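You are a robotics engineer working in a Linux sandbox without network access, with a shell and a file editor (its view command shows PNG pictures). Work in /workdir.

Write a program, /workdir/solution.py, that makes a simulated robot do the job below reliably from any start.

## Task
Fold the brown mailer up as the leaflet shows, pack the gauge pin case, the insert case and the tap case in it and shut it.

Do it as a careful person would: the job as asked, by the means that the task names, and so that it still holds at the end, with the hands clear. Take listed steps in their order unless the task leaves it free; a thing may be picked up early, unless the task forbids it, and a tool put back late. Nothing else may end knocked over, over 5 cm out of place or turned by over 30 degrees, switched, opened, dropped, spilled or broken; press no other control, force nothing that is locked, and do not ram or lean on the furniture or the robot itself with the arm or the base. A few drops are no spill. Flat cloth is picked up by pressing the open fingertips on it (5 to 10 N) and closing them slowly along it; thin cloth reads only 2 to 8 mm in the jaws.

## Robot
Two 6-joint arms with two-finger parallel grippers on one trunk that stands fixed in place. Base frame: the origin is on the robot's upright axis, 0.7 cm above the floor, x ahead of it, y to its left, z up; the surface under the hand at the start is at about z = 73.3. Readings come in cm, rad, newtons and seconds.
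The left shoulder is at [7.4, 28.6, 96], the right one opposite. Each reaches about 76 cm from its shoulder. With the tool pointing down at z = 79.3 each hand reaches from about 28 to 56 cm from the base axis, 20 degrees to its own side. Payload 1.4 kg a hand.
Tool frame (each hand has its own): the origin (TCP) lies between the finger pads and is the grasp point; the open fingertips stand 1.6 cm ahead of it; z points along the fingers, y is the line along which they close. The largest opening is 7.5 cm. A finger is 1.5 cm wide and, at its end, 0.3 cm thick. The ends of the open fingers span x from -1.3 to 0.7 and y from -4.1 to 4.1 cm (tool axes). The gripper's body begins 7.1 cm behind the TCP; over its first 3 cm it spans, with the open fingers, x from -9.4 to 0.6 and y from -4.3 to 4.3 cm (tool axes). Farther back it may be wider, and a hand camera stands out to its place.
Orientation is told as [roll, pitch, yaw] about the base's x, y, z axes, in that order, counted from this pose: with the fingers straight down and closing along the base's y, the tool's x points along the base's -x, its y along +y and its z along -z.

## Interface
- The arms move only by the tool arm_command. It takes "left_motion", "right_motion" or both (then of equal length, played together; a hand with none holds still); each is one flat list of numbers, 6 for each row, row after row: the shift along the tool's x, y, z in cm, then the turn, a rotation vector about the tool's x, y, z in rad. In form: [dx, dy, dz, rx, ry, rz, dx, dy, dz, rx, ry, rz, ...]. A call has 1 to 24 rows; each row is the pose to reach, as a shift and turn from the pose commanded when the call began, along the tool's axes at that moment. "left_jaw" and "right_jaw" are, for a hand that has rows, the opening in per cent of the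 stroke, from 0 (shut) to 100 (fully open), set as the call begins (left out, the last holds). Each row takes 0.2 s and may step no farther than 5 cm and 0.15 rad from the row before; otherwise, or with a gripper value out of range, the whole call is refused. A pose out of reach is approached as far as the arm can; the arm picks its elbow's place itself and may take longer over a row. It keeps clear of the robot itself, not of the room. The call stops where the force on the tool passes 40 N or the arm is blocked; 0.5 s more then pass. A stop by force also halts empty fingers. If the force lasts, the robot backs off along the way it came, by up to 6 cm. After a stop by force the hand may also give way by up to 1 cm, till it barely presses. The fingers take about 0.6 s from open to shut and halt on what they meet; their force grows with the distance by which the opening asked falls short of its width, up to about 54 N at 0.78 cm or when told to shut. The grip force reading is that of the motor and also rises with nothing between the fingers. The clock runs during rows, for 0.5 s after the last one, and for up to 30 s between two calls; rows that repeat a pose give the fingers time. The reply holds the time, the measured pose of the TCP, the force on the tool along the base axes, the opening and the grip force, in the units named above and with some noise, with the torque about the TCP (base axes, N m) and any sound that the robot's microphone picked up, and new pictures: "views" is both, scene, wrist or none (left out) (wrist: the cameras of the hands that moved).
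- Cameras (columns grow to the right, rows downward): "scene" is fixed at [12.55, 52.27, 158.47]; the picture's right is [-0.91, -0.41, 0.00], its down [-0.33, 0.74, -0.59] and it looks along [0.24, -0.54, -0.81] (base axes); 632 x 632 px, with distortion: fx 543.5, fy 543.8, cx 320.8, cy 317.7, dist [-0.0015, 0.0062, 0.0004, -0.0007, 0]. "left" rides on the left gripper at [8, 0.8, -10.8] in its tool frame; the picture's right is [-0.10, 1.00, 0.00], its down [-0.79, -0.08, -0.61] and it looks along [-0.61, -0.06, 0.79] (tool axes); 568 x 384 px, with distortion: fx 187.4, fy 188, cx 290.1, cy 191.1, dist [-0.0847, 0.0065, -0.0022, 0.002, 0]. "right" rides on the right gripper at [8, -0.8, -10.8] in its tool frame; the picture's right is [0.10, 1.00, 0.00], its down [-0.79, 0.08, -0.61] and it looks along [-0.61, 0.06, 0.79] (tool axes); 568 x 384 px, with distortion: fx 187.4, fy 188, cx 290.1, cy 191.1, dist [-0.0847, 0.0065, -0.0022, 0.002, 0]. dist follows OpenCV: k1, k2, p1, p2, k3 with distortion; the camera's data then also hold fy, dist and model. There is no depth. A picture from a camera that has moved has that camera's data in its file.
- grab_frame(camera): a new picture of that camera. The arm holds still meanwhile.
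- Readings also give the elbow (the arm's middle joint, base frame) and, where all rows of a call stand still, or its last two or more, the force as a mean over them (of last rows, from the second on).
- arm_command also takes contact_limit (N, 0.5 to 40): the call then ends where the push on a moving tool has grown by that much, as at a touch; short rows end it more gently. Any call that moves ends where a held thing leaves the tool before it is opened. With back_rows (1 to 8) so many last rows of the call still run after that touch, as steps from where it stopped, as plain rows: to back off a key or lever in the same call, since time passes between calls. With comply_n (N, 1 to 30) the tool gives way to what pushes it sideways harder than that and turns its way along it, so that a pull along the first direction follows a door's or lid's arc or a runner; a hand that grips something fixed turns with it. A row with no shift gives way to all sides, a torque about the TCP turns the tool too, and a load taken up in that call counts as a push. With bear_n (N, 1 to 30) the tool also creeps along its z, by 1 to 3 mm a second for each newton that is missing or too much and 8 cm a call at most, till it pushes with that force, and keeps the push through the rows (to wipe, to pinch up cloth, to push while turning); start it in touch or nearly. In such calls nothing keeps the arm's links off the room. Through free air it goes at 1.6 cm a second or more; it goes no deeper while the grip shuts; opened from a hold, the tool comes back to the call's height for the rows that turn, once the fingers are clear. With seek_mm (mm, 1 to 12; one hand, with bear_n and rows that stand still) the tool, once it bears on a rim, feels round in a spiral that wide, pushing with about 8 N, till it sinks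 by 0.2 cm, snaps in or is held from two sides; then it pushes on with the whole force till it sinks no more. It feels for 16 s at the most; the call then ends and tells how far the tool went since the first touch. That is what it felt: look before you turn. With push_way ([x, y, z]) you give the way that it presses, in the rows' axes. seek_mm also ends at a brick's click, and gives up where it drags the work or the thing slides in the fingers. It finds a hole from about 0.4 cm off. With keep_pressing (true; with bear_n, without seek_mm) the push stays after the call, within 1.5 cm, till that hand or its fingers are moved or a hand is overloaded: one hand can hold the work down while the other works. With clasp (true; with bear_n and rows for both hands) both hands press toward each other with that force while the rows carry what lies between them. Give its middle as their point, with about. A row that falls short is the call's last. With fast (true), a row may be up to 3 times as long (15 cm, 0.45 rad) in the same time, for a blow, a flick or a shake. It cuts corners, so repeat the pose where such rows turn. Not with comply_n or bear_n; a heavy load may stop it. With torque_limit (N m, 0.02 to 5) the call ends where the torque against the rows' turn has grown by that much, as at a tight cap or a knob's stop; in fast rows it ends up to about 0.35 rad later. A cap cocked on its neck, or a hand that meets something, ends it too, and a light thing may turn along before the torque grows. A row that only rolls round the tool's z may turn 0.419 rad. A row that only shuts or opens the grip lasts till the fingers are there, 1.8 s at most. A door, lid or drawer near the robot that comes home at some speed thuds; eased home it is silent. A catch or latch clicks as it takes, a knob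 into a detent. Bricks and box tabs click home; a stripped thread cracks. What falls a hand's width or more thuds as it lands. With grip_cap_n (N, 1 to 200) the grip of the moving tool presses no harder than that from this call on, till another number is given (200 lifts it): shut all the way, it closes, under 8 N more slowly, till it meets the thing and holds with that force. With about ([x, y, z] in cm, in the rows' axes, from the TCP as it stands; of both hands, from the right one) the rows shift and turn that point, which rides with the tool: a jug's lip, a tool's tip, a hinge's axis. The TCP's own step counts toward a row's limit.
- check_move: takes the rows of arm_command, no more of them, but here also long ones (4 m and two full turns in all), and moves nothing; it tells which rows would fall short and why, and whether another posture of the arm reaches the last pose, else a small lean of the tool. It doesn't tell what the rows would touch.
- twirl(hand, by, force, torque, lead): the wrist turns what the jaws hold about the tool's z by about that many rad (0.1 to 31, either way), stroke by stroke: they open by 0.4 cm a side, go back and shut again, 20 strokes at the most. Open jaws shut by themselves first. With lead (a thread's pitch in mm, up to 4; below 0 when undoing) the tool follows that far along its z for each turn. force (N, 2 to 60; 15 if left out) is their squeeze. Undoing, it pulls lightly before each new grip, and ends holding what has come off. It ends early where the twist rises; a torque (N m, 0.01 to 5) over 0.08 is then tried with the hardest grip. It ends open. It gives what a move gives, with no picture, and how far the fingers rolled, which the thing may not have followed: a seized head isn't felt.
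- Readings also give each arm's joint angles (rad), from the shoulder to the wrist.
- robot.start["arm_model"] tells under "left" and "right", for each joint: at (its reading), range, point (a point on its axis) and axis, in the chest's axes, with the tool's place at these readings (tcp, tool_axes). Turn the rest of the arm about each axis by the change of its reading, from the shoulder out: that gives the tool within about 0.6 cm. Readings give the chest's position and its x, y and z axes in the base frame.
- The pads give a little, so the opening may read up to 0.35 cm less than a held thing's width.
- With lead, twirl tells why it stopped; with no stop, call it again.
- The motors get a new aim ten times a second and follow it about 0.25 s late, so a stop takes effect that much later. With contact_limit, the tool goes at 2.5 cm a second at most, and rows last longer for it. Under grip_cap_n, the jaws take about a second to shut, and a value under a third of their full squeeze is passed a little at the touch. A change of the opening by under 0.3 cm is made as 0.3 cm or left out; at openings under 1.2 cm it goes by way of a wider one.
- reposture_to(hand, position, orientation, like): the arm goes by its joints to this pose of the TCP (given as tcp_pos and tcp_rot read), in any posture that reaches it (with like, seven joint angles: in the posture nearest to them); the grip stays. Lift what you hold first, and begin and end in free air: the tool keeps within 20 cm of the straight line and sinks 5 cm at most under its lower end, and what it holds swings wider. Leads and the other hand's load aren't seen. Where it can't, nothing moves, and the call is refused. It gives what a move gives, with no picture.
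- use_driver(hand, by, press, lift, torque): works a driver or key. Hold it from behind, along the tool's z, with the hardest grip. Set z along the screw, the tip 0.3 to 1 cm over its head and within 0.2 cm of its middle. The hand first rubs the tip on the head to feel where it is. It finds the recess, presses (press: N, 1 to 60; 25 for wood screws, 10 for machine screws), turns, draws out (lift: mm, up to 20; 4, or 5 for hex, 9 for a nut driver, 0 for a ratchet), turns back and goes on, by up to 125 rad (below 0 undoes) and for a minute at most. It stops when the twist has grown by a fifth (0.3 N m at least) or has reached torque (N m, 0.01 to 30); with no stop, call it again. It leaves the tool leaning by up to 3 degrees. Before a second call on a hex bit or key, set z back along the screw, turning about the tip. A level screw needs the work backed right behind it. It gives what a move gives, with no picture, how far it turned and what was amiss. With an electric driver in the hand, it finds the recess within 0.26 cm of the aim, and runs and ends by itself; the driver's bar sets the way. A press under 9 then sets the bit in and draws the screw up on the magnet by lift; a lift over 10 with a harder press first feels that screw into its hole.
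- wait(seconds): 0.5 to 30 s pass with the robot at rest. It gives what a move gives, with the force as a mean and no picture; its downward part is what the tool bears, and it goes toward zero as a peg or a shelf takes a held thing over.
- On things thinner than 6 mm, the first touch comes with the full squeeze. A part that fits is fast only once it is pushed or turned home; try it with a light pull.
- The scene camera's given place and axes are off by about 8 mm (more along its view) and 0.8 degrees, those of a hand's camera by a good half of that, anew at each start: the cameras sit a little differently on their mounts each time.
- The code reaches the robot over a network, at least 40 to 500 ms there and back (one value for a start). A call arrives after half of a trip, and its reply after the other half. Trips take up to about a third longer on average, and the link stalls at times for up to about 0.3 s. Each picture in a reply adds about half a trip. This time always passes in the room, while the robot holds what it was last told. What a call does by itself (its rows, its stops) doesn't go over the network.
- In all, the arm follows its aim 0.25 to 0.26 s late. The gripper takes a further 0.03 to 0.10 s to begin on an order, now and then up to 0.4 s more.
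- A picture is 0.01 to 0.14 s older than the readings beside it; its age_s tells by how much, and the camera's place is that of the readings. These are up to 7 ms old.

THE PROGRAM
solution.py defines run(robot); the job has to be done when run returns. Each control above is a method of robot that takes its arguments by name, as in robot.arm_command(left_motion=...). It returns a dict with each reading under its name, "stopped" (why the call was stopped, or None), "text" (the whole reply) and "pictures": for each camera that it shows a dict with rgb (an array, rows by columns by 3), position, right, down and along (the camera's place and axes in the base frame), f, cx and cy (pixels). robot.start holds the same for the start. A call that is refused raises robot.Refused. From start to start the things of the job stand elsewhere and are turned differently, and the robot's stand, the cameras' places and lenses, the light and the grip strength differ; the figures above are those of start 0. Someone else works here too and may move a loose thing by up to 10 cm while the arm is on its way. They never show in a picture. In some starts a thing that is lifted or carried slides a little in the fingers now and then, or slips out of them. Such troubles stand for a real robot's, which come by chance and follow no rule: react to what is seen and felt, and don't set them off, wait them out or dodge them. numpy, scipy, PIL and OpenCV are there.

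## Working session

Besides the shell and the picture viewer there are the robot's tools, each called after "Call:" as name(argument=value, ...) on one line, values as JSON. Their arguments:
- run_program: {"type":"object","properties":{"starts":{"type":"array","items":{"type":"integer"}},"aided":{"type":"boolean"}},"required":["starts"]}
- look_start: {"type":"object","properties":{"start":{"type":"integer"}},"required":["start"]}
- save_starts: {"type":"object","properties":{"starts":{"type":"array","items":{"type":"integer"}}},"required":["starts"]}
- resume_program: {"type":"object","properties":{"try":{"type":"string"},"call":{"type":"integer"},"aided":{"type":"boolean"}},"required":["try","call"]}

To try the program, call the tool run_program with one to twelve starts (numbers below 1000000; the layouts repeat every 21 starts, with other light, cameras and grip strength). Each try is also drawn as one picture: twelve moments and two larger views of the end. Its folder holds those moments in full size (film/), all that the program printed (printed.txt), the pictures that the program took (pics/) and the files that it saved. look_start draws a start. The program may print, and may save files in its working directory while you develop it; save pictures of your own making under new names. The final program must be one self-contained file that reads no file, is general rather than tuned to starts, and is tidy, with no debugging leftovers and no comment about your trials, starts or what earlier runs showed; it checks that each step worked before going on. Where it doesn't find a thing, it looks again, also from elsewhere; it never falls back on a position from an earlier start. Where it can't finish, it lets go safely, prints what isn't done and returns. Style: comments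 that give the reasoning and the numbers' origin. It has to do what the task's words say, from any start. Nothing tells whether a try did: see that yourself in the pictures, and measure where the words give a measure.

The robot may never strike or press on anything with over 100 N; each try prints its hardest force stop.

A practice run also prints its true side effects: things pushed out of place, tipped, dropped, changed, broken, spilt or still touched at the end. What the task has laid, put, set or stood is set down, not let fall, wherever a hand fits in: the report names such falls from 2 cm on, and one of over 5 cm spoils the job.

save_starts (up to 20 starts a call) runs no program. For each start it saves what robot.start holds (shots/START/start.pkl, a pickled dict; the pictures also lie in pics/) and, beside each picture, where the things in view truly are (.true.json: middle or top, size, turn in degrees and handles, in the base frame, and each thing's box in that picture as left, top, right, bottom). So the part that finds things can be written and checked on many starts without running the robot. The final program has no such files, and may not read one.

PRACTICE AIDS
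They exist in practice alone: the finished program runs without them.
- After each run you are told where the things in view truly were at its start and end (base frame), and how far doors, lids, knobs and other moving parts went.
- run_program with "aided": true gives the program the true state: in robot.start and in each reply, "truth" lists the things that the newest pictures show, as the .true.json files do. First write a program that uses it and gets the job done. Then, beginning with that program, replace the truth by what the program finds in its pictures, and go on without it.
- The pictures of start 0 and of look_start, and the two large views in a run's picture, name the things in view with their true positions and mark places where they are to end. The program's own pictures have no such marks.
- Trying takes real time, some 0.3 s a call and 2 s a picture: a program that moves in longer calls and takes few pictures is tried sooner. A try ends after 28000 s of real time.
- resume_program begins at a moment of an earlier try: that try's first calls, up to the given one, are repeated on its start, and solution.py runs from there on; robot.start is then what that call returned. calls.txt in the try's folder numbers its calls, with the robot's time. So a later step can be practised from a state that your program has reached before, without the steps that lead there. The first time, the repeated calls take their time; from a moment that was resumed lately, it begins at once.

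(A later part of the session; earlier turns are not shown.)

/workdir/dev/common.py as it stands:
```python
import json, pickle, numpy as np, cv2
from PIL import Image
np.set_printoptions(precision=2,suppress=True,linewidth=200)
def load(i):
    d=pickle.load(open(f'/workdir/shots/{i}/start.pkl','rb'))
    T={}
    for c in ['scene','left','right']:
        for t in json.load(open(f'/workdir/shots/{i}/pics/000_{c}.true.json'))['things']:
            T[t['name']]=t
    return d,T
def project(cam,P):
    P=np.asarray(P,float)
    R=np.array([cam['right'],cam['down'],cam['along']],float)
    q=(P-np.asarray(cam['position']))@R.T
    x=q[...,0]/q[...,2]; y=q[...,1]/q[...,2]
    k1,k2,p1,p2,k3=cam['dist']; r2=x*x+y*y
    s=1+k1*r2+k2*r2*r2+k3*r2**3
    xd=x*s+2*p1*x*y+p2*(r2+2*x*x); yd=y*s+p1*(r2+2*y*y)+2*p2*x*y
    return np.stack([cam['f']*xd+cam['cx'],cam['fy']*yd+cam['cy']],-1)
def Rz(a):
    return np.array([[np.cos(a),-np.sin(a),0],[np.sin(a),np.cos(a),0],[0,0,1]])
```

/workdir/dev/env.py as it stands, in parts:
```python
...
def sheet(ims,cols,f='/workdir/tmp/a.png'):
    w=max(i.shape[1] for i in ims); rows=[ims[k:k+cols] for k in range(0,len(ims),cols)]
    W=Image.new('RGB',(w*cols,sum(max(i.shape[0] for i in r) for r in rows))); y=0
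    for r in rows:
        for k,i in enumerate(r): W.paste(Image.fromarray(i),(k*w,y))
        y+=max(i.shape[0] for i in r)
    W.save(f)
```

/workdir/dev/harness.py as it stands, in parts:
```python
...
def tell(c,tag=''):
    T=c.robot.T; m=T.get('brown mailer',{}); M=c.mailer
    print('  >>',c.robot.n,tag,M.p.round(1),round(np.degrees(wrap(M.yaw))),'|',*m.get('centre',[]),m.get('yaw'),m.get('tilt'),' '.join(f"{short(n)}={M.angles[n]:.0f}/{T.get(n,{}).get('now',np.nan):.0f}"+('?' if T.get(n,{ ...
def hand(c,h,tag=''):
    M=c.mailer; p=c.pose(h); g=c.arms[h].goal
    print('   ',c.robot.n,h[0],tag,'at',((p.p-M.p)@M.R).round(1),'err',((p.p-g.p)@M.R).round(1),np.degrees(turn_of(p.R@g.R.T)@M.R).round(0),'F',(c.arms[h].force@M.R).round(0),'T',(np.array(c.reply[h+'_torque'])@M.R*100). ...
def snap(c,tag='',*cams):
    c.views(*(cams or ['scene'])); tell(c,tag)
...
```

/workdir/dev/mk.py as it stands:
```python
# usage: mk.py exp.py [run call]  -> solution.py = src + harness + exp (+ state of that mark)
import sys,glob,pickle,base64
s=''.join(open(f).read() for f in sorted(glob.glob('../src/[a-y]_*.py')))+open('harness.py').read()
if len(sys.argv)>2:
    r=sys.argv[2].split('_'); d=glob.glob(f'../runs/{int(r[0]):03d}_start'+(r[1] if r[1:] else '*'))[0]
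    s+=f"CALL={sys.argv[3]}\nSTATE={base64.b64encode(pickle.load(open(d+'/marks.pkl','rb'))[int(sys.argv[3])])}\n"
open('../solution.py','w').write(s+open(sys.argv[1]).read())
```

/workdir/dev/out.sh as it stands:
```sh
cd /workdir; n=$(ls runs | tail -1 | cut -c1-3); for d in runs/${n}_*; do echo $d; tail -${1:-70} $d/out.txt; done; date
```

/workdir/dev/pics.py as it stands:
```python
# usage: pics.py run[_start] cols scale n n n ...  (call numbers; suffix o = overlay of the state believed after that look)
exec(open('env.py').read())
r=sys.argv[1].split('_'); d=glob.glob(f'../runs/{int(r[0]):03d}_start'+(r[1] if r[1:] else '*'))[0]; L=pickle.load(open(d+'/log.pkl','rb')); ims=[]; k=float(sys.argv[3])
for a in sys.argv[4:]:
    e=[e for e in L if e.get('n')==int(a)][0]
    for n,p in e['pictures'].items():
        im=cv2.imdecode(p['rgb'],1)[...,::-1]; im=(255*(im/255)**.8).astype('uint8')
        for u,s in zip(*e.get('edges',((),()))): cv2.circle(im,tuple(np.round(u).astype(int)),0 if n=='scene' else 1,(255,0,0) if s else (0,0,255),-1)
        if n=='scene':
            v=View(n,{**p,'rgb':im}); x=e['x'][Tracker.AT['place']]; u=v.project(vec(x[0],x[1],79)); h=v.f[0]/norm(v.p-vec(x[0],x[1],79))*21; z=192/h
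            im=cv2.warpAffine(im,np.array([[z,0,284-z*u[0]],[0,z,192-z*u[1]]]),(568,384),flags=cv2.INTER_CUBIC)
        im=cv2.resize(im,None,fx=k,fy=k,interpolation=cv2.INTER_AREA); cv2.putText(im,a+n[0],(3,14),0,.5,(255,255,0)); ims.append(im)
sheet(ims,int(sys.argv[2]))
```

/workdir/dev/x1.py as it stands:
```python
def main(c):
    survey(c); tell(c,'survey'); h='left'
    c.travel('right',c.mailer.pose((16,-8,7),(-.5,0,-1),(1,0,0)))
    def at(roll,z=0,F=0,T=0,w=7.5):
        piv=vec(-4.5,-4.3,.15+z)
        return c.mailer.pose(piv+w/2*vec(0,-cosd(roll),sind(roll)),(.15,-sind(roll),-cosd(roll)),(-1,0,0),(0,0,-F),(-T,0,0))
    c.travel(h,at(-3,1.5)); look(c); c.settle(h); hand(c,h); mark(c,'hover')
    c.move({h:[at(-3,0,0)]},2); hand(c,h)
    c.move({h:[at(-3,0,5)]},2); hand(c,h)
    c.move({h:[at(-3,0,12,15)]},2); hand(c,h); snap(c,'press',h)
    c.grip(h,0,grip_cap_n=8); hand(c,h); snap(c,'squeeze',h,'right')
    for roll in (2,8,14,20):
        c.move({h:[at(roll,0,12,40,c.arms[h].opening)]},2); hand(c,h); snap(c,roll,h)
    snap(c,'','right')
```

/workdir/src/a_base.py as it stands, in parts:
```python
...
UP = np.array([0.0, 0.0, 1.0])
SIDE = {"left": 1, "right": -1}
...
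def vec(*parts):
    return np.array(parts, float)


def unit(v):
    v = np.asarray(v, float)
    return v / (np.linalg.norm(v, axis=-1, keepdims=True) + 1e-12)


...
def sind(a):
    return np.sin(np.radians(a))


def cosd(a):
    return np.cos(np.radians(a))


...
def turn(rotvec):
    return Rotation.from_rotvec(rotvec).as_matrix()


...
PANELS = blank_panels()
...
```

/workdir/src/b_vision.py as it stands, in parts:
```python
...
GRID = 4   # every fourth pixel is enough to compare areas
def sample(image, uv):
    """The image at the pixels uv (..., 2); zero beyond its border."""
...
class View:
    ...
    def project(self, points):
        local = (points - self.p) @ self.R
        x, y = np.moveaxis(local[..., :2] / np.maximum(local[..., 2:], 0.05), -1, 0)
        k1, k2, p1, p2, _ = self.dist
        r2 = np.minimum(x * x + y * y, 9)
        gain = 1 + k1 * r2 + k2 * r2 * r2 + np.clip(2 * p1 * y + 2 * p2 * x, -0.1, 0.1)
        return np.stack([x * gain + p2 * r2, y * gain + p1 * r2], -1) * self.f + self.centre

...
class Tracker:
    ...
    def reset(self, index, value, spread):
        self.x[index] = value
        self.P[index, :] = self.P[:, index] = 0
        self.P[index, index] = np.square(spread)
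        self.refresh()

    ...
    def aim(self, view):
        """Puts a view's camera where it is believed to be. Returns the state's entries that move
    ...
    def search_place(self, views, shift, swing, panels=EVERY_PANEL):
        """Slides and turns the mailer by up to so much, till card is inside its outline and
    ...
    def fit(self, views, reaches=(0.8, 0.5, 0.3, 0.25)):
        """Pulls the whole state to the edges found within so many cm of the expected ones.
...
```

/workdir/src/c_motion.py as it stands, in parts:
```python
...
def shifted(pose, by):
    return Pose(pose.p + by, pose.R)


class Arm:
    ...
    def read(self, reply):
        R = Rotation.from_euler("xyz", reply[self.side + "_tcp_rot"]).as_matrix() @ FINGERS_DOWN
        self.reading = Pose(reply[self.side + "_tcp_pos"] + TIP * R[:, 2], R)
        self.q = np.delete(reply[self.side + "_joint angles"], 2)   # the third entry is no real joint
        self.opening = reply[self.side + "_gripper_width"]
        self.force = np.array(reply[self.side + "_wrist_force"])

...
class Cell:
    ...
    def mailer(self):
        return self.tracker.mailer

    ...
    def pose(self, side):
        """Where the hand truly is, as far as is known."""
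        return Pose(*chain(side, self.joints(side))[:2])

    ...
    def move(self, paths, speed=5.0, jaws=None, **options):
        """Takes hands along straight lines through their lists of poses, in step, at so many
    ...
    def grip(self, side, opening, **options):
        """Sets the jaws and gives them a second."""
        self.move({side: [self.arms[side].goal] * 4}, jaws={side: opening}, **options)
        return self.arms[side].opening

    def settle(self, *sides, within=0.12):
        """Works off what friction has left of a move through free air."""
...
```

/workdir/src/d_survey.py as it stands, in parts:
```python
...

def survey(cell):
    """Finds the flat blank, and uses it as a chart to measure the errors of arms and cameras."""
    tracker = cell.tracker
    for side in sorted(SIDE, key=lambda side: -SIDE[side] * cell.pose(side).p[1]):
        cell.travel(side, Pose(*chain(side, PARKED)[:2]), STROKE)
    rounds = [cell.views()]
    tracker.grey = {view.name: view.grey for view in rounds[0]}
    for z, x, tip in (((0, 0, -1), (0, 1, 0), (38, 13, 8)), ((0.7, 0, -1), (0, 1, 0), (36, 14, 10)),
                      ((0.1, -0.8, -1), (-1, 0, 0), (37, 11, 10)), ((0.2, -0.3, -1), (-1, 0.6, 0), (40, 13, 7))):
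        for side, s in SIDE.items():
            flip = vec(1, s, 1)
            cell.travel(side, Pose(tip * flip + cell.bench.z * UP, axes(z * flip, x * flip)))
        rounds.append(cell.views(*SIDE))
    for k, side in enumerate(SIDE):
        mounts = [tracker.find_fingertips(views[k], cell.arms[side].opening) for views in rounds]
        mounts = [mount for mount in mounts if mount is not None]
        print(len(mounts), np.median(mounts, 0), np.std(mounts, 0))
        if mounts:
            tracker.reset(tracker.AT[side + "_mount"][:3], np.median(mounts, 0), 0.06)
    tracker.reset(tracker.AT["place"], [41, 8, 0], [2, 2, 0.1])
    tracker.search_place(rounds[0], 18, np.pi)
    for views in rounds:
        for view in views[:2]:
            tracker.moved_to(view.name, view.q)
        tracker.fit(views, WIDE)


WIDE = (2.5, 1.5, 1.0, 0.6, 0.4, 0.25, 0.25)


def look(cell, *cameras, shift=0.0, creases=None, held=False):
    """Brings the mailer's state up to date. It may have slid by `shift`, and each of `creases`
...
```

```bash
cd /workdir/dev && sh out.sh
```

```text
runs/015_start3
3 [-0.06 -0.06 -0.16] [0.01 0.   0.02]
5 [-0.53 -0.29 -0.59] [0.02 0.   0.04]
  >> 21 survey [44.  -4.7 74.3] -16 | 42.0 0.8 74.2 -110.0 0 
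Traceback (most recent call last):
  File "solution.py", line 991, in run
    try: main(c); mark(c,'end')
         ~~~~^^^
  File "solution.py", line 1009, in main
    c.travel('right',c.mailer.pose((16,-8,7),(-.5,0,-1),(1,0,0)))
    ~~~~~~~~^^^^^^^^^^^^^^^^^^^^^^^^^^^^^^^^^^^^^^^^^^^^^^^^^^^^^
  File "solution.py", line 891, in travel
    raise Trouble(f"the {side} hand cannot reach {goal.p.round()}")
<run_path>.Trouble: the right hand cannot reach [ 57. -17.  81.]

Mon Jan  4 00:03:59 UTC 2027
```

```bash
cd /workdir/dev && python3 pics.py 15 3 .7 3 4 5 8 12 17
```

```text
(no output)
```

View /workdir/tmp/a.png

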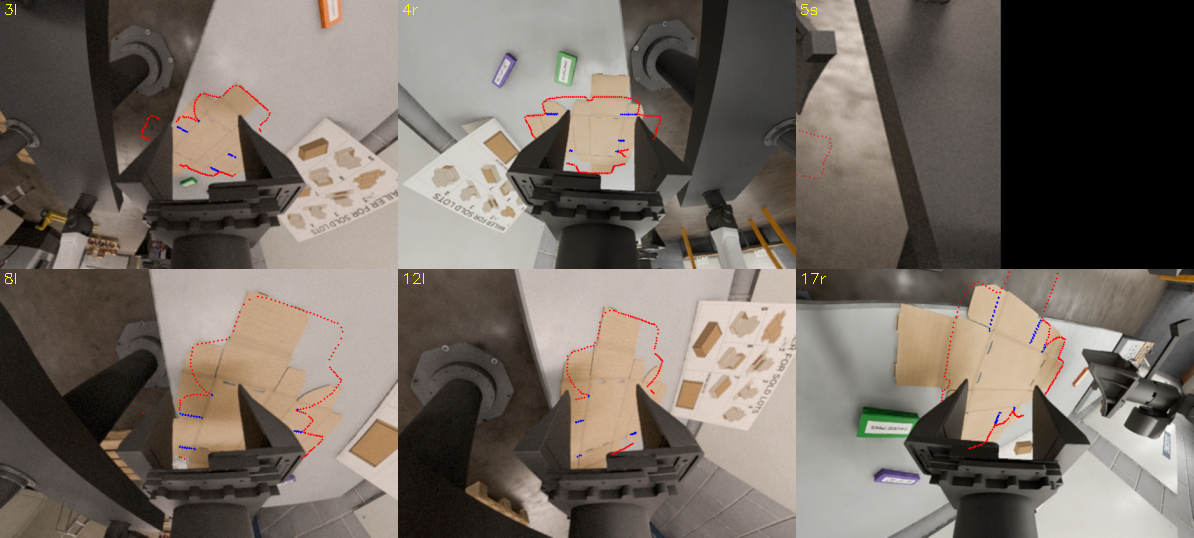

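```bash
cd /workdir/src && python3 - <<'EOF'
s=open('d_survey.py').read()
s=s.replace('''    tracker.reset(tracker.AT["place"], [41, 8, 0], [2, 2, 0.1])
    tracker.search_place(rounds[0], 18, np.pi)
''','''    every = sum(rounds, [])
    tracker.reset(tracker.AT["place"], find_blank(tracker, every), [2, 2, 0.1])
''').replace('''        tracker.fit(views, WIDE)


WIDE''','''        tracker.fit(views, WIDE)
    find_bench_edge(tracker, every)


WIDE''').replace('''def survey(cell):''','''PLAN = np.stack(np.meshgrid(np.arange(0, 96.0), np.arange(-70, 71.0), indexing="ij"), -1)


def from_above(tracker, views, paint):
    """A plan of the bench at 1 cm a cell: the mean over the views of paint(view), where they see it."""
    points = np.dstack([PLAN, np.full(PLAN.shape[:2], tracker.bench.z)])
    total, count = 0.0, 0.5
    for view in views:
        tracker.aim(view)
        uv = view.project(points)
        seen = sample(view.clear, uv / GRID) * (unit(points - view.p) @ view.R[:, 2] > 0.4)
        total, count = total + seen * sample(np.float32(paint(view)), uv), count + seen
    return np.float32(total / count)


def find_blank(tracker, views):
    """x, y and yaw of the flat blank: its outline is tried at every place and turn."""
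    plan = from_above(tracker, views, lambda view: 2 * view.card * (view.light > 4.4) - 1)
    found = []
    for yaw in np.radians(np.arange(0, 360, 3)):
        shape = np.zeros((71, 71), np.float32)
        for panel in PANELS.values():
            cv2.fillPoly(shape, [np.int32(np.round((panel.outline @ turn(yaw * UP).T)[:, 1::-1] + 35))], 1)
        match = cv2.filter2D(plan, -1, 2 * shape - cv2.dilate(shape, np.ones((7, 7))), borderType=cv2.BORDER_CONSTANT)
        found.append((match.max(), *PLAN.reshape(-1, 2)[match.argmax()], yaw))
    return max(found)[1:]


def find_bench_edge(tracker, views):
    """The near edge is the straight line with most pale grey behind it and most dark before it."""
    plan = from_above(tracker, views, lambda view: np.where(view.light > 4.6, view.card < 0.5, -1.0))
    y = np.arange(-40, 41.0)
    edge, slope = (grid.reshape(-1, 1) for grid in np.meshgrid(np.arange(12, 46, 0.5), np.arange(-0.3, 0.3, 0.01)))
    step = sum(np.sign(by) * sample(plan, np.stack(np.broadcast_arrays(y + 70, edge + slope * y + by), -1))
               for by in (-3, -1.5, -0.5, 0.5, 1.5, 3)).sum(1)
    tracker.bench.edge, tracker.bench.slope = edge[step.argmax(), 0], slope[step.argmax(), 0]


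def survey(cell):''')
a=s.index('    for z, x, tip in'); b=s.index('        for side, s in SIDE.items():')
s=s[:a]+'''    for z, x, tip in (((0, -0.3, -1), (0, 1, 0), (38, 12, 12)), ((0.7, -0.4, -1), (0, 1, 0), (34, 12, 14)),
                      ((0.3, -0.8, -1), (-1, 0, 0), (40, 11, 12)), ((0.3, -0.2, -1), (-1, 0.6, 0), (44, 12, 9))):
'''+s[b:]
open('d_survey.py','w').write(s)
EOF
sed -i 's/^PARKED = .*/PARKED = joints_for("left", vec(37, 17, 97), axes((0.3, -0.45, -1), (-0.6, 1, 0)))[0]/' c_motion.py; cd ../dev; sed -i "s/tell(c,'survey');/tell(c,'survey'); print(c.bench.__dict__); mark(c,'surveyed');/" x1.py; python3 mk.py x1.py; python3 dry.py 3; head -8 ../tmp/out.txt
```

```text
5 [ 0.07  0.01 -0.23] [0. 0. 0.]
5 [ 0.07 -0.02 -0.19] [0. 0. 0.]
  >> 21 survey [41.9  0.7 74.4] -110 | None None 
{'z': np.float64(74.29054173526237), 'edge': np.float64(45.5), 'slope': np.float64(0.29000000000000054), 'depth': 65.0}
== MARK 21 surveyed t 35.5 cpu 2
    26 l  at [-4.4 -8.1  1.5] err [ 0.1 -0.1 -0. ] [-0. -0. -0.] F [ 1. -0. -0.] T [ 5. -0. -0.] w 7.5
== MARK 26 hover t 43.1 cpu 3
    27 l  at [-4.4 -8.1 -0. ] err [ 0.1 -0.   0. ] [-0. -0. -0.] F [ 1. -0. -0.] T [ 5. -0. -0.] w 7.5
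```

Call:
run_program(starts=[3], aided=true)

```text
start 3: the program ran to its end; ended at 68 s after 46 calls; force stops 0; side effects: lot mailer front is still touched; picture: runs/016_start3/film.png
truly, at the start (base frame, cm): brown mailer middle [42.0, 0.8, 74.2], turned -110.0 degrees; gauge pin case middle [44.8, -24.6, 74.9], turned -126.0 degrees; brown mailer inside top [42.4, 0.6, 74.4], turned -110.0 degrees; insert case middle [55.7, 45.8, 74.9], turned -39.0 degrees; tap case middle [61.0, -29.6, 74.9], turned -155.0 degrees; brown mailer front wall middle [34.2, 3.6, 74.2], turned to 0.0 degrees (shut 90.0, open 0.0); brown mailer left front ear middle [38.4, 14.7, 74.2], turned to -0.0 degrees (shut 90.0, open 0.0); brown mailer right front ear middle [30.3, -7.6, 74.2], turned to -0.0 degrees (shut 90.0, open 0.0); brown mailer left outer wall middle [46.4, 12.8, 74.2], turned to -0.0 degrees (shut 90.0, open 0.0); brown mailer left wall top middle [47.5, 15.8, 74.2], turned to 0.0 degrees (shut 90.0, open 0.0); brown mailer right outer wall middle [37.7, -11.2, 74.2], turned to -0.0 degrees (shut 90.0, open 0.0); brown mailer left inner wall middle [48.6, 18.8, 74.2], turned to 0.0 degrees (shut 90.0, open 0.0); brown mailer right wall top middle [36.6, -14.3, 74.2], turned to 0.0 degrees (shut 90.0, open 0.0); brown mailer back wall middle [49.8, -2.1, 74.2], turned to -0.0 degrees (shut 90.0, open 0.0); brown mailer right inner wall middle [35.5, -17.2, 74.2], turned to 0.0 degrees (shut 90.0, open 0.0); brown mailer left back ear middle [53.7, 9.1, 74.2], turned to 0.0 degrees (shut 90.0, open 0.0)
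truly, at the end (base frame, cm): brown mailer middle [41.6, 0.9, 74.2], turned -109.0 degrees; gauge pin case middle [44.8, -24.6, 74.9], turned -126.0 degrees; brown mailer inside top [41.9, 0.8, 74.4], turned -109.0 degrees; insert case middle [55.7, 45.8, 74.9], turned -39.0 degrees; tap case middle [61.0, -29.6, 74.9], turned -155.0 degrees; brown mailer front wall middle [33.8, 3.7, 74.2], turned to 0.0 degrees (shut 90.0, open 0.0); brown mailer left front ear middle [37.8, 14.8, 74.2], turned to 0.0 degrees (shut 90.0, open 0.0); brown mailer left outer wall middle [45.8, 13.0, 74.2], turned to 0.0 degrees (shut 90.0, open 0.0); brown mailer right front ear middle [29.9, -7.5, 74.2], turned to 0.0 degrees (shut 90.0, open 0.0); brown mailer right wall top middle [36.2, -14.1, 74.2], turned to -0.0 degrees (shut 90.0, open 0.0); brown mailer right inner wall middle [35.2, -17.1, 74.2], turned to -0.0 degrees (shut 90.0, open 0.0); brown mailer right outer wall middle [37.3, -11.1, 74.2], turned to 0.0 degrees (shut 90.0, open 0.0); brown mailer left wall top middle [46.9, 16.0, 74.2], turned to -0.0 degrees (shut 90.0, open 0.0); brown mailer back wall middle [49.4, -1.8, 74.2], turned to -0.0 degrees (shut 90.0, open 0.0); brown mailer left back ear middle [53.2, 9.4, 74.2], turned to 0.0 degrees (shut 90.0, open 0.0); brown mailer left inner wall middle [47.9, 19.0, 74.2], turned to 0.0 degrees (shut 90.0, open 0.0)
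truly, parts that move: brown mailer front wall turns from 90 (shut) to 0 (open) degrees: 0 at the start, 0 to 6.5 on the way, 0 at the end; brown mailer left front ear turns from 90 (shut) to 0 (open) degrees: -0 at the start, -0 to -0 on the way, 0 at the end; brown mailer right front ear turns from 90 (shut) to 0 (open) degrees: -0 at the start, -0 to -0 on the way, 0 at the end; brown mailer left outer wall turns from 90 (shut) to 0 (open) degrees: -0 at the start, -0 to 0.1 on the way, 0 at the end; brown mailer left wall top turns from 90 (shut) to 0 (open) degrees: 0 at the start, 0 to 0 on the way, -0 at the end; brown mailer right outer wall turns from 90 (shut) to 0 (open) degrees: -0 at the start, -0 to -0 on the way, 0 at the end; brown mailer left inner wall turns from 90 (shut) to 0 (open) degrees: 0 at the start, 0 to 0 on the way, 0 at the end; brown mailer right wall top turns from 90 (shut) to 0 (open) degrees: 0 at the start, 0 to 0 on the way, -0 at the end
```

```bash
cd /workdir/dev && sh out.sh
```

```text
runs/016_start3
4 [-0.06 -0.07 -0.16] [0.01 0.01 0.03]
5 [-0.54 -0.29 -0.59] [0.01 0.   0.02]
  >> 21 survey [41.6  1.1 74.4] -110 | 42.0 0.8 74.2 -110.0 0 
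{'z': np.float64(74.21527206031709), 'edge': np.float64(31.0), 'slope': np.float64(0.05000000000000032), 'depth': 65.0}
== MARK 21 surveyed t 37.0 cpu 1
    30 l  at [-4.5 -8.1  1.4] err [ 0.  -0.1  0.1] [-0.  0. -0.] F [ 0.  6. -2.] T [-3. -1. -4.] w 7.5
== MARK 30 hover t 49.5 cpu 1
    31 l  at [-4.5 -8.2  0.1] err [-0.  -0.1  0.2] [-0.  0.  0.] F [-2. -0.  5.] T [-18.   3.  -8.] w 7.5
    32 l  at [-4.4 -8.2  0.1] err [ 0.1 -0.1  0.1] [-0.  0.  0.] F [-1. -1.  8.] T [-28.   5.  -8.] w 7.48
    33 l  at [-4.4 -8.3 -0. ] err [ 0.1 -0.3  0. ] [-1.  0.  0.] F [ 0.  4. 16.] T [-66.  12.  -8.] w 7.46
  >> 34 press [41.6  1.1 74.4] -110 | 42.0 0.8 74.2 -110.0 0 
    35 l  at [-4.5 -8.6 -0.2] err [-0.  -0.5 -0.1] [-1.  0.  0.] F [-0. -0. 15.] T [44. 13. -0.] w 6.17
  >> 37 squeeze [41.6  1.1 74.4] -110 | 41.8 0.9 74.2 -110.0 0 
    38 l  at [-4.7 -8.4  0.2] err [-0.2 -1.  -0. ] [-2.  1.  0.] F [ 1. -5. 14.] T [58. 21. -0.] w 6.15
  >> 39 2 [41.6  1.1 74.4] -110 | 41.8 0.9 74.2 -110.0 0 FW=0/6
    40 l  at [-4.6 -7.8  0.4] err [-0.1 -0.5 -0.1] [-1.  1.  0.] F [-1. -5. 13.] T [26. 18.  2.] w 4.09
  >> 41 8 [41.6  1.1 74.4] -110 | 41.8 0.9 74.2 -110.0 0 
    42 l  at [-4.6 -6.5  0.2] err [-0.1 -0.2 -0.5] [-1.  0.  0.] F [ 0. -3. 11.] T [-5. 15.  1.] w 0.06
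  >> 43 14 [41.6  1.1 74.4] -110 | 41.6 0.9 74.2 -109.0 0 
    44 l  at [-4.5 -6.2  0.2] err [-0.  -1.9  0. ] [-4.  1.  1.] F [-0. -6. 13.] T [-3. 22.  2.] w 0.02
  >> 45 20 [41.6  1.1 74.4] -110 | 41.6 0.9 74.2 -109.0 0 
  >> 46  [41.6  1.1 74.4] -110 | 41.6 0.9 74.2 -109.0 0 
== MARK 46 end t 67.8 cpu 2
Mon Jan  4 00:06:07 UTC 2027
```

```bash
cd /workdir/dev && python3 - <<'EOF'
exec(open('env.py').read())
L=pickle.load(open('../runs/016_start3/log.pkl','rb')); ims=[]
for n in (34,36,39,41):
    e=[e for e in L if e.get('n')==n][0]; im=cv2.imdecode(e['pictures']['left']['rgb'],1)[...,::-1]
    ims.append(cv2.resize(im[115:225,200:360],None,fx=3.5,fy=3.5,interpolation=cv2.INTER_CUBIC))
sheet(ims,2)
EOF
```

```text
(no output)
```

View /workdir/tmp/a.png

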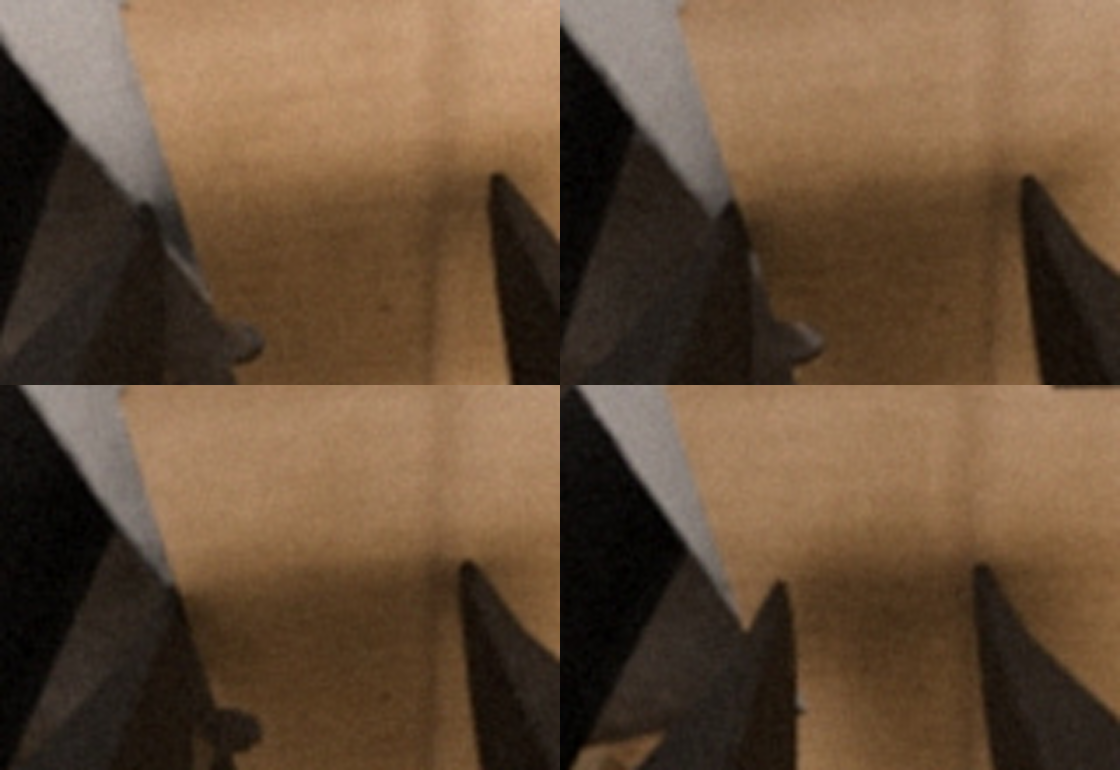

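```bash
cd /workdir/dev && cat > x2.py <<'EOF'
def main(c):
    h='left'
    for cap,F,lean,sp,rolls in ((8,12,0,2,(0,3,6,9,13,18,24)),(18,18,0,2,(0,3,6,9,13,18,24)),(18,18,0,8,(20,))):
        def at(roll,z=0,F=0,T=0,w=7.5,y=-4.2):
            piv=vec(-5,y,.15+z)
            return c.mailer.pose(piv+w/2*vec(0,-cosd(roll),sind(roll)),(lean,-sind(roll),-cosd(roll)),(-1,0,0),(0,0,-F),(-T,0,0))
        c.move({h:[shifted(c.pose(h),2*UP),at(-2,1.5)]},5,{h:7.5}); look(c,'left','right',shift=1); c.settle(h); tell(c,f'try {cap}')
        if c.robot.T['front wall']['now']>5: break
        c.move({h:[at(-2,0,0),at(-2,0,6,15)]},2); hand(c,h)
        c.grip(h,0,grip_cap_n=8); hand(c,h); w=c.arms[h].opening
        y=((c.pose(h).p-c.mailer.p)@c.mailer.R)[1]+w/2
        c.move({h:[at(-4,0,F,0,w,y)]},2); hand(c,h)
        c.move({h:[at(-3,0,F,F*1.5,w,y)]},2); hand(c,h)
        c.grip(h,0,grip_cap_n=cap); hand(c,h)
        for roll in rolls:
            c.move({h:[at(roll,0,F,F*3,w,y)]},sp); hand(c,h); snap(c,roll,h)
            if c.arms[h].opening<5: break
EOF
python3 mk.py x2.py 16 30
```

```text
(no output)
```

Call:
resume_program(try="016_start3", call=30, aided=true)

```text
start 3: the program ran to its end; ended at 106 s after 34 calls; force stops 0; side effects: lot mailer front is still touched; picture: runs/017_start3/film.png
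truly, at the start (base frame, cm): brown mailer middle [42.0, 0.8, 74.2], turned -110.0 degrees; gauge pin case middle [44.8, -24.6, 74.9], turned -126.0 degrees; brown mailer inside top [42.4, 0.6, 74.4], turned -110.0 degrees; insert case middle [55.7, 45.8, 74.9], turned -39.0 degrees; tap case middle [61.0, -29.6, 74.9], turned -155.0 degrees; brown mailer front wall middle [34.2, 3.6, 74.2], turned to 0.0 degrees (shut 90.0, open 0.0); brown mailer left front ear middle [38.4, 14.7, 74.2], turned to -0.0 degrees (shut 90.0, open 0.0); brown mailer right front ear middle [30.3, -7.6, 74.2], turned to -0.0 degrees (shut 90.0, open 0.0); brown mailer left outer wall middle [46.4, 12.8, 74.2], turned to -0.0 degrees (shut 90.0, open 0.0); brown mailer left wall top middle [47.5, 15.8, 74.2], turned to 0.0 degrees (shut 90.0, open 0.0); brown mailer right outer wall middle [37.7, -11.2, 74.2], turned to -0.0 degrees (shut 90.0, open 0.0); brown mailer left inner wall middle [48.6, 18.8, 74.2], turned to 0.0 degrees (shut 90.0, open 0.0); brown mailer right wall top middle [36.6, -14.3, 74.2], turned to 0.0 degrees (shut 90.0, open 0.0); brown mailer back wall middle [49.8, -2.1, 74.2], turned to -0.0 degrees (shut 90.0, open 0.0); brown mailer right inner wall middle [35.5, -17.2, 74.2], turned to 0.0 degrees (shut 90.0, open 0.0); brown mailer left back ear middle [53.7, 9.1, 74.2], turned to 0.0 degrees (shut 90.0, open 0.0)
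truly, at the end (base frame, cm): brown mailer middle [42.6, 0.3, 74.2], turned -110.0 degrees; gauge pin case middle [44.8, -24.6, 74.9], turned -126.0 degrees; brown mailer inside top [43.0, 0.2, 74.4], turned -110.0 degrees; insert case middle [55.7, 45.8, 74.9], turned -39.0 degrees; tap case middle [61.0, -29.6, 74.9], turned -155.0 degrees; brown mailer front wall middle [34.8, 3.2, 74.2], turned to 0.0 degrees (shut 90.0, open 0.0); brown mailer left front ear middle [39.1, 14.3, 74.2], turned to 0.4 degrees (shut 90.0, open 0.0); brown mailer right front ear middle [30.8, -8.0, 74.2], turned to 0.0 degrees (shut 90.0, open 0.0); brown mailer left outer wall middle [47.0, 12.3, 74.2], turned to 0.1 degrees (shut 90.0, open 0.0); brown mailer right wall top middle [37.1, -14.7, 74.2], turned to 0.0 degrees (shut 90.0, open 0.0); brown mailer right inner wall middle [36.0, -17.7, 74.2], turned to -0.0 degrees (shut 90.0, open 0.0); brown mailer left wall top middle [48.2, 15.3, 74.2], turned to -0.0 degrees (shut 90.0, open 0.0); brown mailer right outer wall middle [38.2, -11.6, 74.2], turned to 0.1 degrees (shut 90.0, open 0.0); brown mailer left inner wall middle [49.3, 18.3, 74.2], turned to 0.0 degrees (shut 90.0, open 0.0); brown mailer back wall middle [50.4, -2.6, 74.2], turned to -0.1 degrees (shut 90.0, open 0.0); brown mailer left back ear middle [54.4, 8.6, 74.2], turned to 0.0 degrees (shut 90.0, open 0.0)
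truly, parts that move: brown mailer front wall turns from 90 (shut) to 0 (open) degrees: 0 at the start, 0 to 3.1 on the way, 0 at the end; brown mailer left front ear turns from 90 (shut) to 0 (open) degrees: -0 at the start, -0 to 0.4 on the way, 0.4 at the end; brown mailer right front ear turns from 90 (shut) to 0 (open) degrees: -0 at the start, -0 to -0 on the way, 0 at the end; brown mailer left outer wall turns from 90 (shut) to 0 (open) degrees: -0 at the start, -0 to 0.1 on the way, 0.1 at the end; brown mailer left wall top turns from 90 (shut) to 0 (open) degrees: 0 at the start, 0 to 0 on the way, -0 at the end; brown mailer right outer wall turns from 90 (shut) to 0 (open) degrees: -0 at the start, -0 to 0.1 on the way, 0.1 at the end; brown mailer left inner wall turns from 90 (shut) to 0 (open) degrees: 0 at the start, 0 to 0 on the way, 0 at the end; brown mailer right wall top turns from 90 (shut) to 0 (open) degrees: 0 at the start, 0 to 0 on the way, 0 at the end
```

```bash
cd /workdir/dev && sh out.sh
```

```text
runs/017_start3
  >> 34 try 8 [41.6  1.1 74.5] -110 | 42.0 0.8 74.2 -110.0 0 
    35 l  at [-4.9 -8.2 -0.1] err [ 0.1 -0.3 -0.1] [-1.  0.  0.] F [ 0. -0.  8.] T [ 24.  11. -10.] w 7.5
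    36 l  at [-4.8 -8.5 -0. ] err [ 0.2 -0.5 -0. ] [-1. -0.  0.] F [-1. -0.  8.] T [19.  0. -4.] w 5.31
    37 l  at [-4.8 -8.7 -0.1] err [ 0.2 -0.3 -0.1] [-1. -1.  0.] F [0. 2. 9.] T [ 8. -2. -4.] w 4.56
    38 l  at [-4.9 -8.8 -0.1] err [ 0.1 -0.3 -0.2] [-1. -0.  0.] F [-2. -4. 12.] T [44.  1. -3.] w 4.54
    39 l  at [-4.9 -8.8 -0.1] err [ 0.1 -0.3 -0.2] [-1. -0.  0.] F [-1. -4. 14.] T [40. -0.  2.] w 4.54
    40 l  at [-5.1 -8.8 -0. ] err [-0.1 -0.4 -0.2] [-1.  1.  0.] F [ 0. -4. 13.] T [51. 16. 13.] w 4.54
  >> 41 0 [41.6  1.1 74.5] -110 | 42.2 0.6 74.2 -110.0 0 
  >> 47 try 18 [42.1  0.9 74.5] -110 | 42.5 0.6 74.2 -110.0 0 
    48 l  at [-5.  -8.3 -0.1] err [-0.  -0.3 -0.1] [-1. -0.  0.] F [-0. -3.  7.] T [23.  9. -1.] w 7.5
    49 l  at [-5.  -8.4 -0.1] err [ 0.  -0.5 -0.1] [-1. -0.  0.] F [-0. -2.  8.] T [19. -0.  8.] w 5.46
    50 l  at [-4.7 -8.8 -0.3] err [ 0.3 -0.3 -0.3] [-1. -1.  0.] F [ 1.  3. 21.] T [-30.   9.  -2.] w 4.98
    51 l  at [-4.9 -8.8 -0.3] err [ 0.1 -0.4 -0.3] [-1. -0.  0.] F [-0. -5. 19.] T [67. 18.  1.] w 4.77
    52 l  at [-4.9 -8.8 -0.3] err [ 0.1 -0.4 -0.3] [-1. -0.  0.] F [-0. -3. 18.] T [56.  8. -0.] w 4.75
    53 l  at [-4.9 -8.8 -0.1] err [ 0.1 -0.4 -0.3] [-1.  1.  0.] F [ 1. -4. 18.] T [71. 25.  8.] w 4.75
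  >> 54 0 [42.1  0.9 74.5] -110 | 42.6 0.5 74.2 -110.0 0 FW=0/3
  >> 57 try 18 [42.4  0.7 74.5] -110 | 42.7 0.4 74.2 -110.0 0 
    58 l  at [-5.2 -8.4 -0.1] err [-0.2 -0.5 -0.2] [-1.  0.  0.] F [-1. -4.  8.] T [21.  4.  8.] w 7.5
    59 l  at [-5.1 -8.6 -0.1] err [-0.1 -0.7 -0.1] [-2. -0.  0.] F [-0. -1.  8.] T [19. -0.  6.] w 5.14
    60 l  at [-4.9 -9.  -0.3] err [ 0.1 -0.4 -0.3] [-1. -0.  0.] F [ 1.  2. 21.] T [-6. 15. -6.] w 4.62
    61 l  at [-5.  -9.  -0.3] err [-0.  -0.3 -0.3] [-1.  0.  0.] F [-1. -4. 18.] T [65.  5.  5.] w 4.62
    62 l  at [-5.  -9.  -0.3] err [-0.  -0.4 -0.3] [-1.  0.  0.] F [-2. -4. 20.] T [66.  7. -0.] w 4.62
    63 l  at [-4.9 -7.4  0.1] err [ 0.1  1.1 -0.9] [ 2. -1. -1.] F [-1. -1. 15.] T [ 3. 12.  3.] w 0.67
  >> 64 20 [42.4  0.7 74.5] -110 | 42.6 0.3 74.2 -110.0 0 
== MARK 64 end t 105.8 cpu 1
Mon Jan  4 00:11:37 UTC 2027
```

```bash
cd /workdir; ls; wc -l src/* dev/*
```

```text
dev
pics
runs
shots
solution.py
src
start0
tmp
  257 src/a_base.py
  409 src/b_vision.py
  236 src/c_motion.py
   88 src/d_survey.py
   20 dev/aid.py
   20 dev/cal1.py
   28 dev/cal2.py
   24 dev/cal3.py
   21 dev/common.py
   32 dev/dry.py
   26 dev/e1.py
   26 dev/e2.py
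   20 dev/e3.py
   27 dev/e4.py
   19 dev/e5.py
   25 dev/e6.py
   13 dev/e7.py
   29 dev/e8.py
   24 dev/env.py
   20 dev/geo.py
   55 dev/harness.py
   28 dev/kin.py
   54 dev/lib0.py
    7 dev/mk.py
   14 dev/mont.py
    1 dev/out.sh
    0 dev/out.txt
   33 dev/outline.py
   13 dev/pics.py
   47 dev/pnp.py
   33 dev/sysid.py
   25 dev/t.py
   27 dev/top.py
   35 dev/vis0.py
   14 dev/x1.py
   17 dev/x2.py
 1767 total
```

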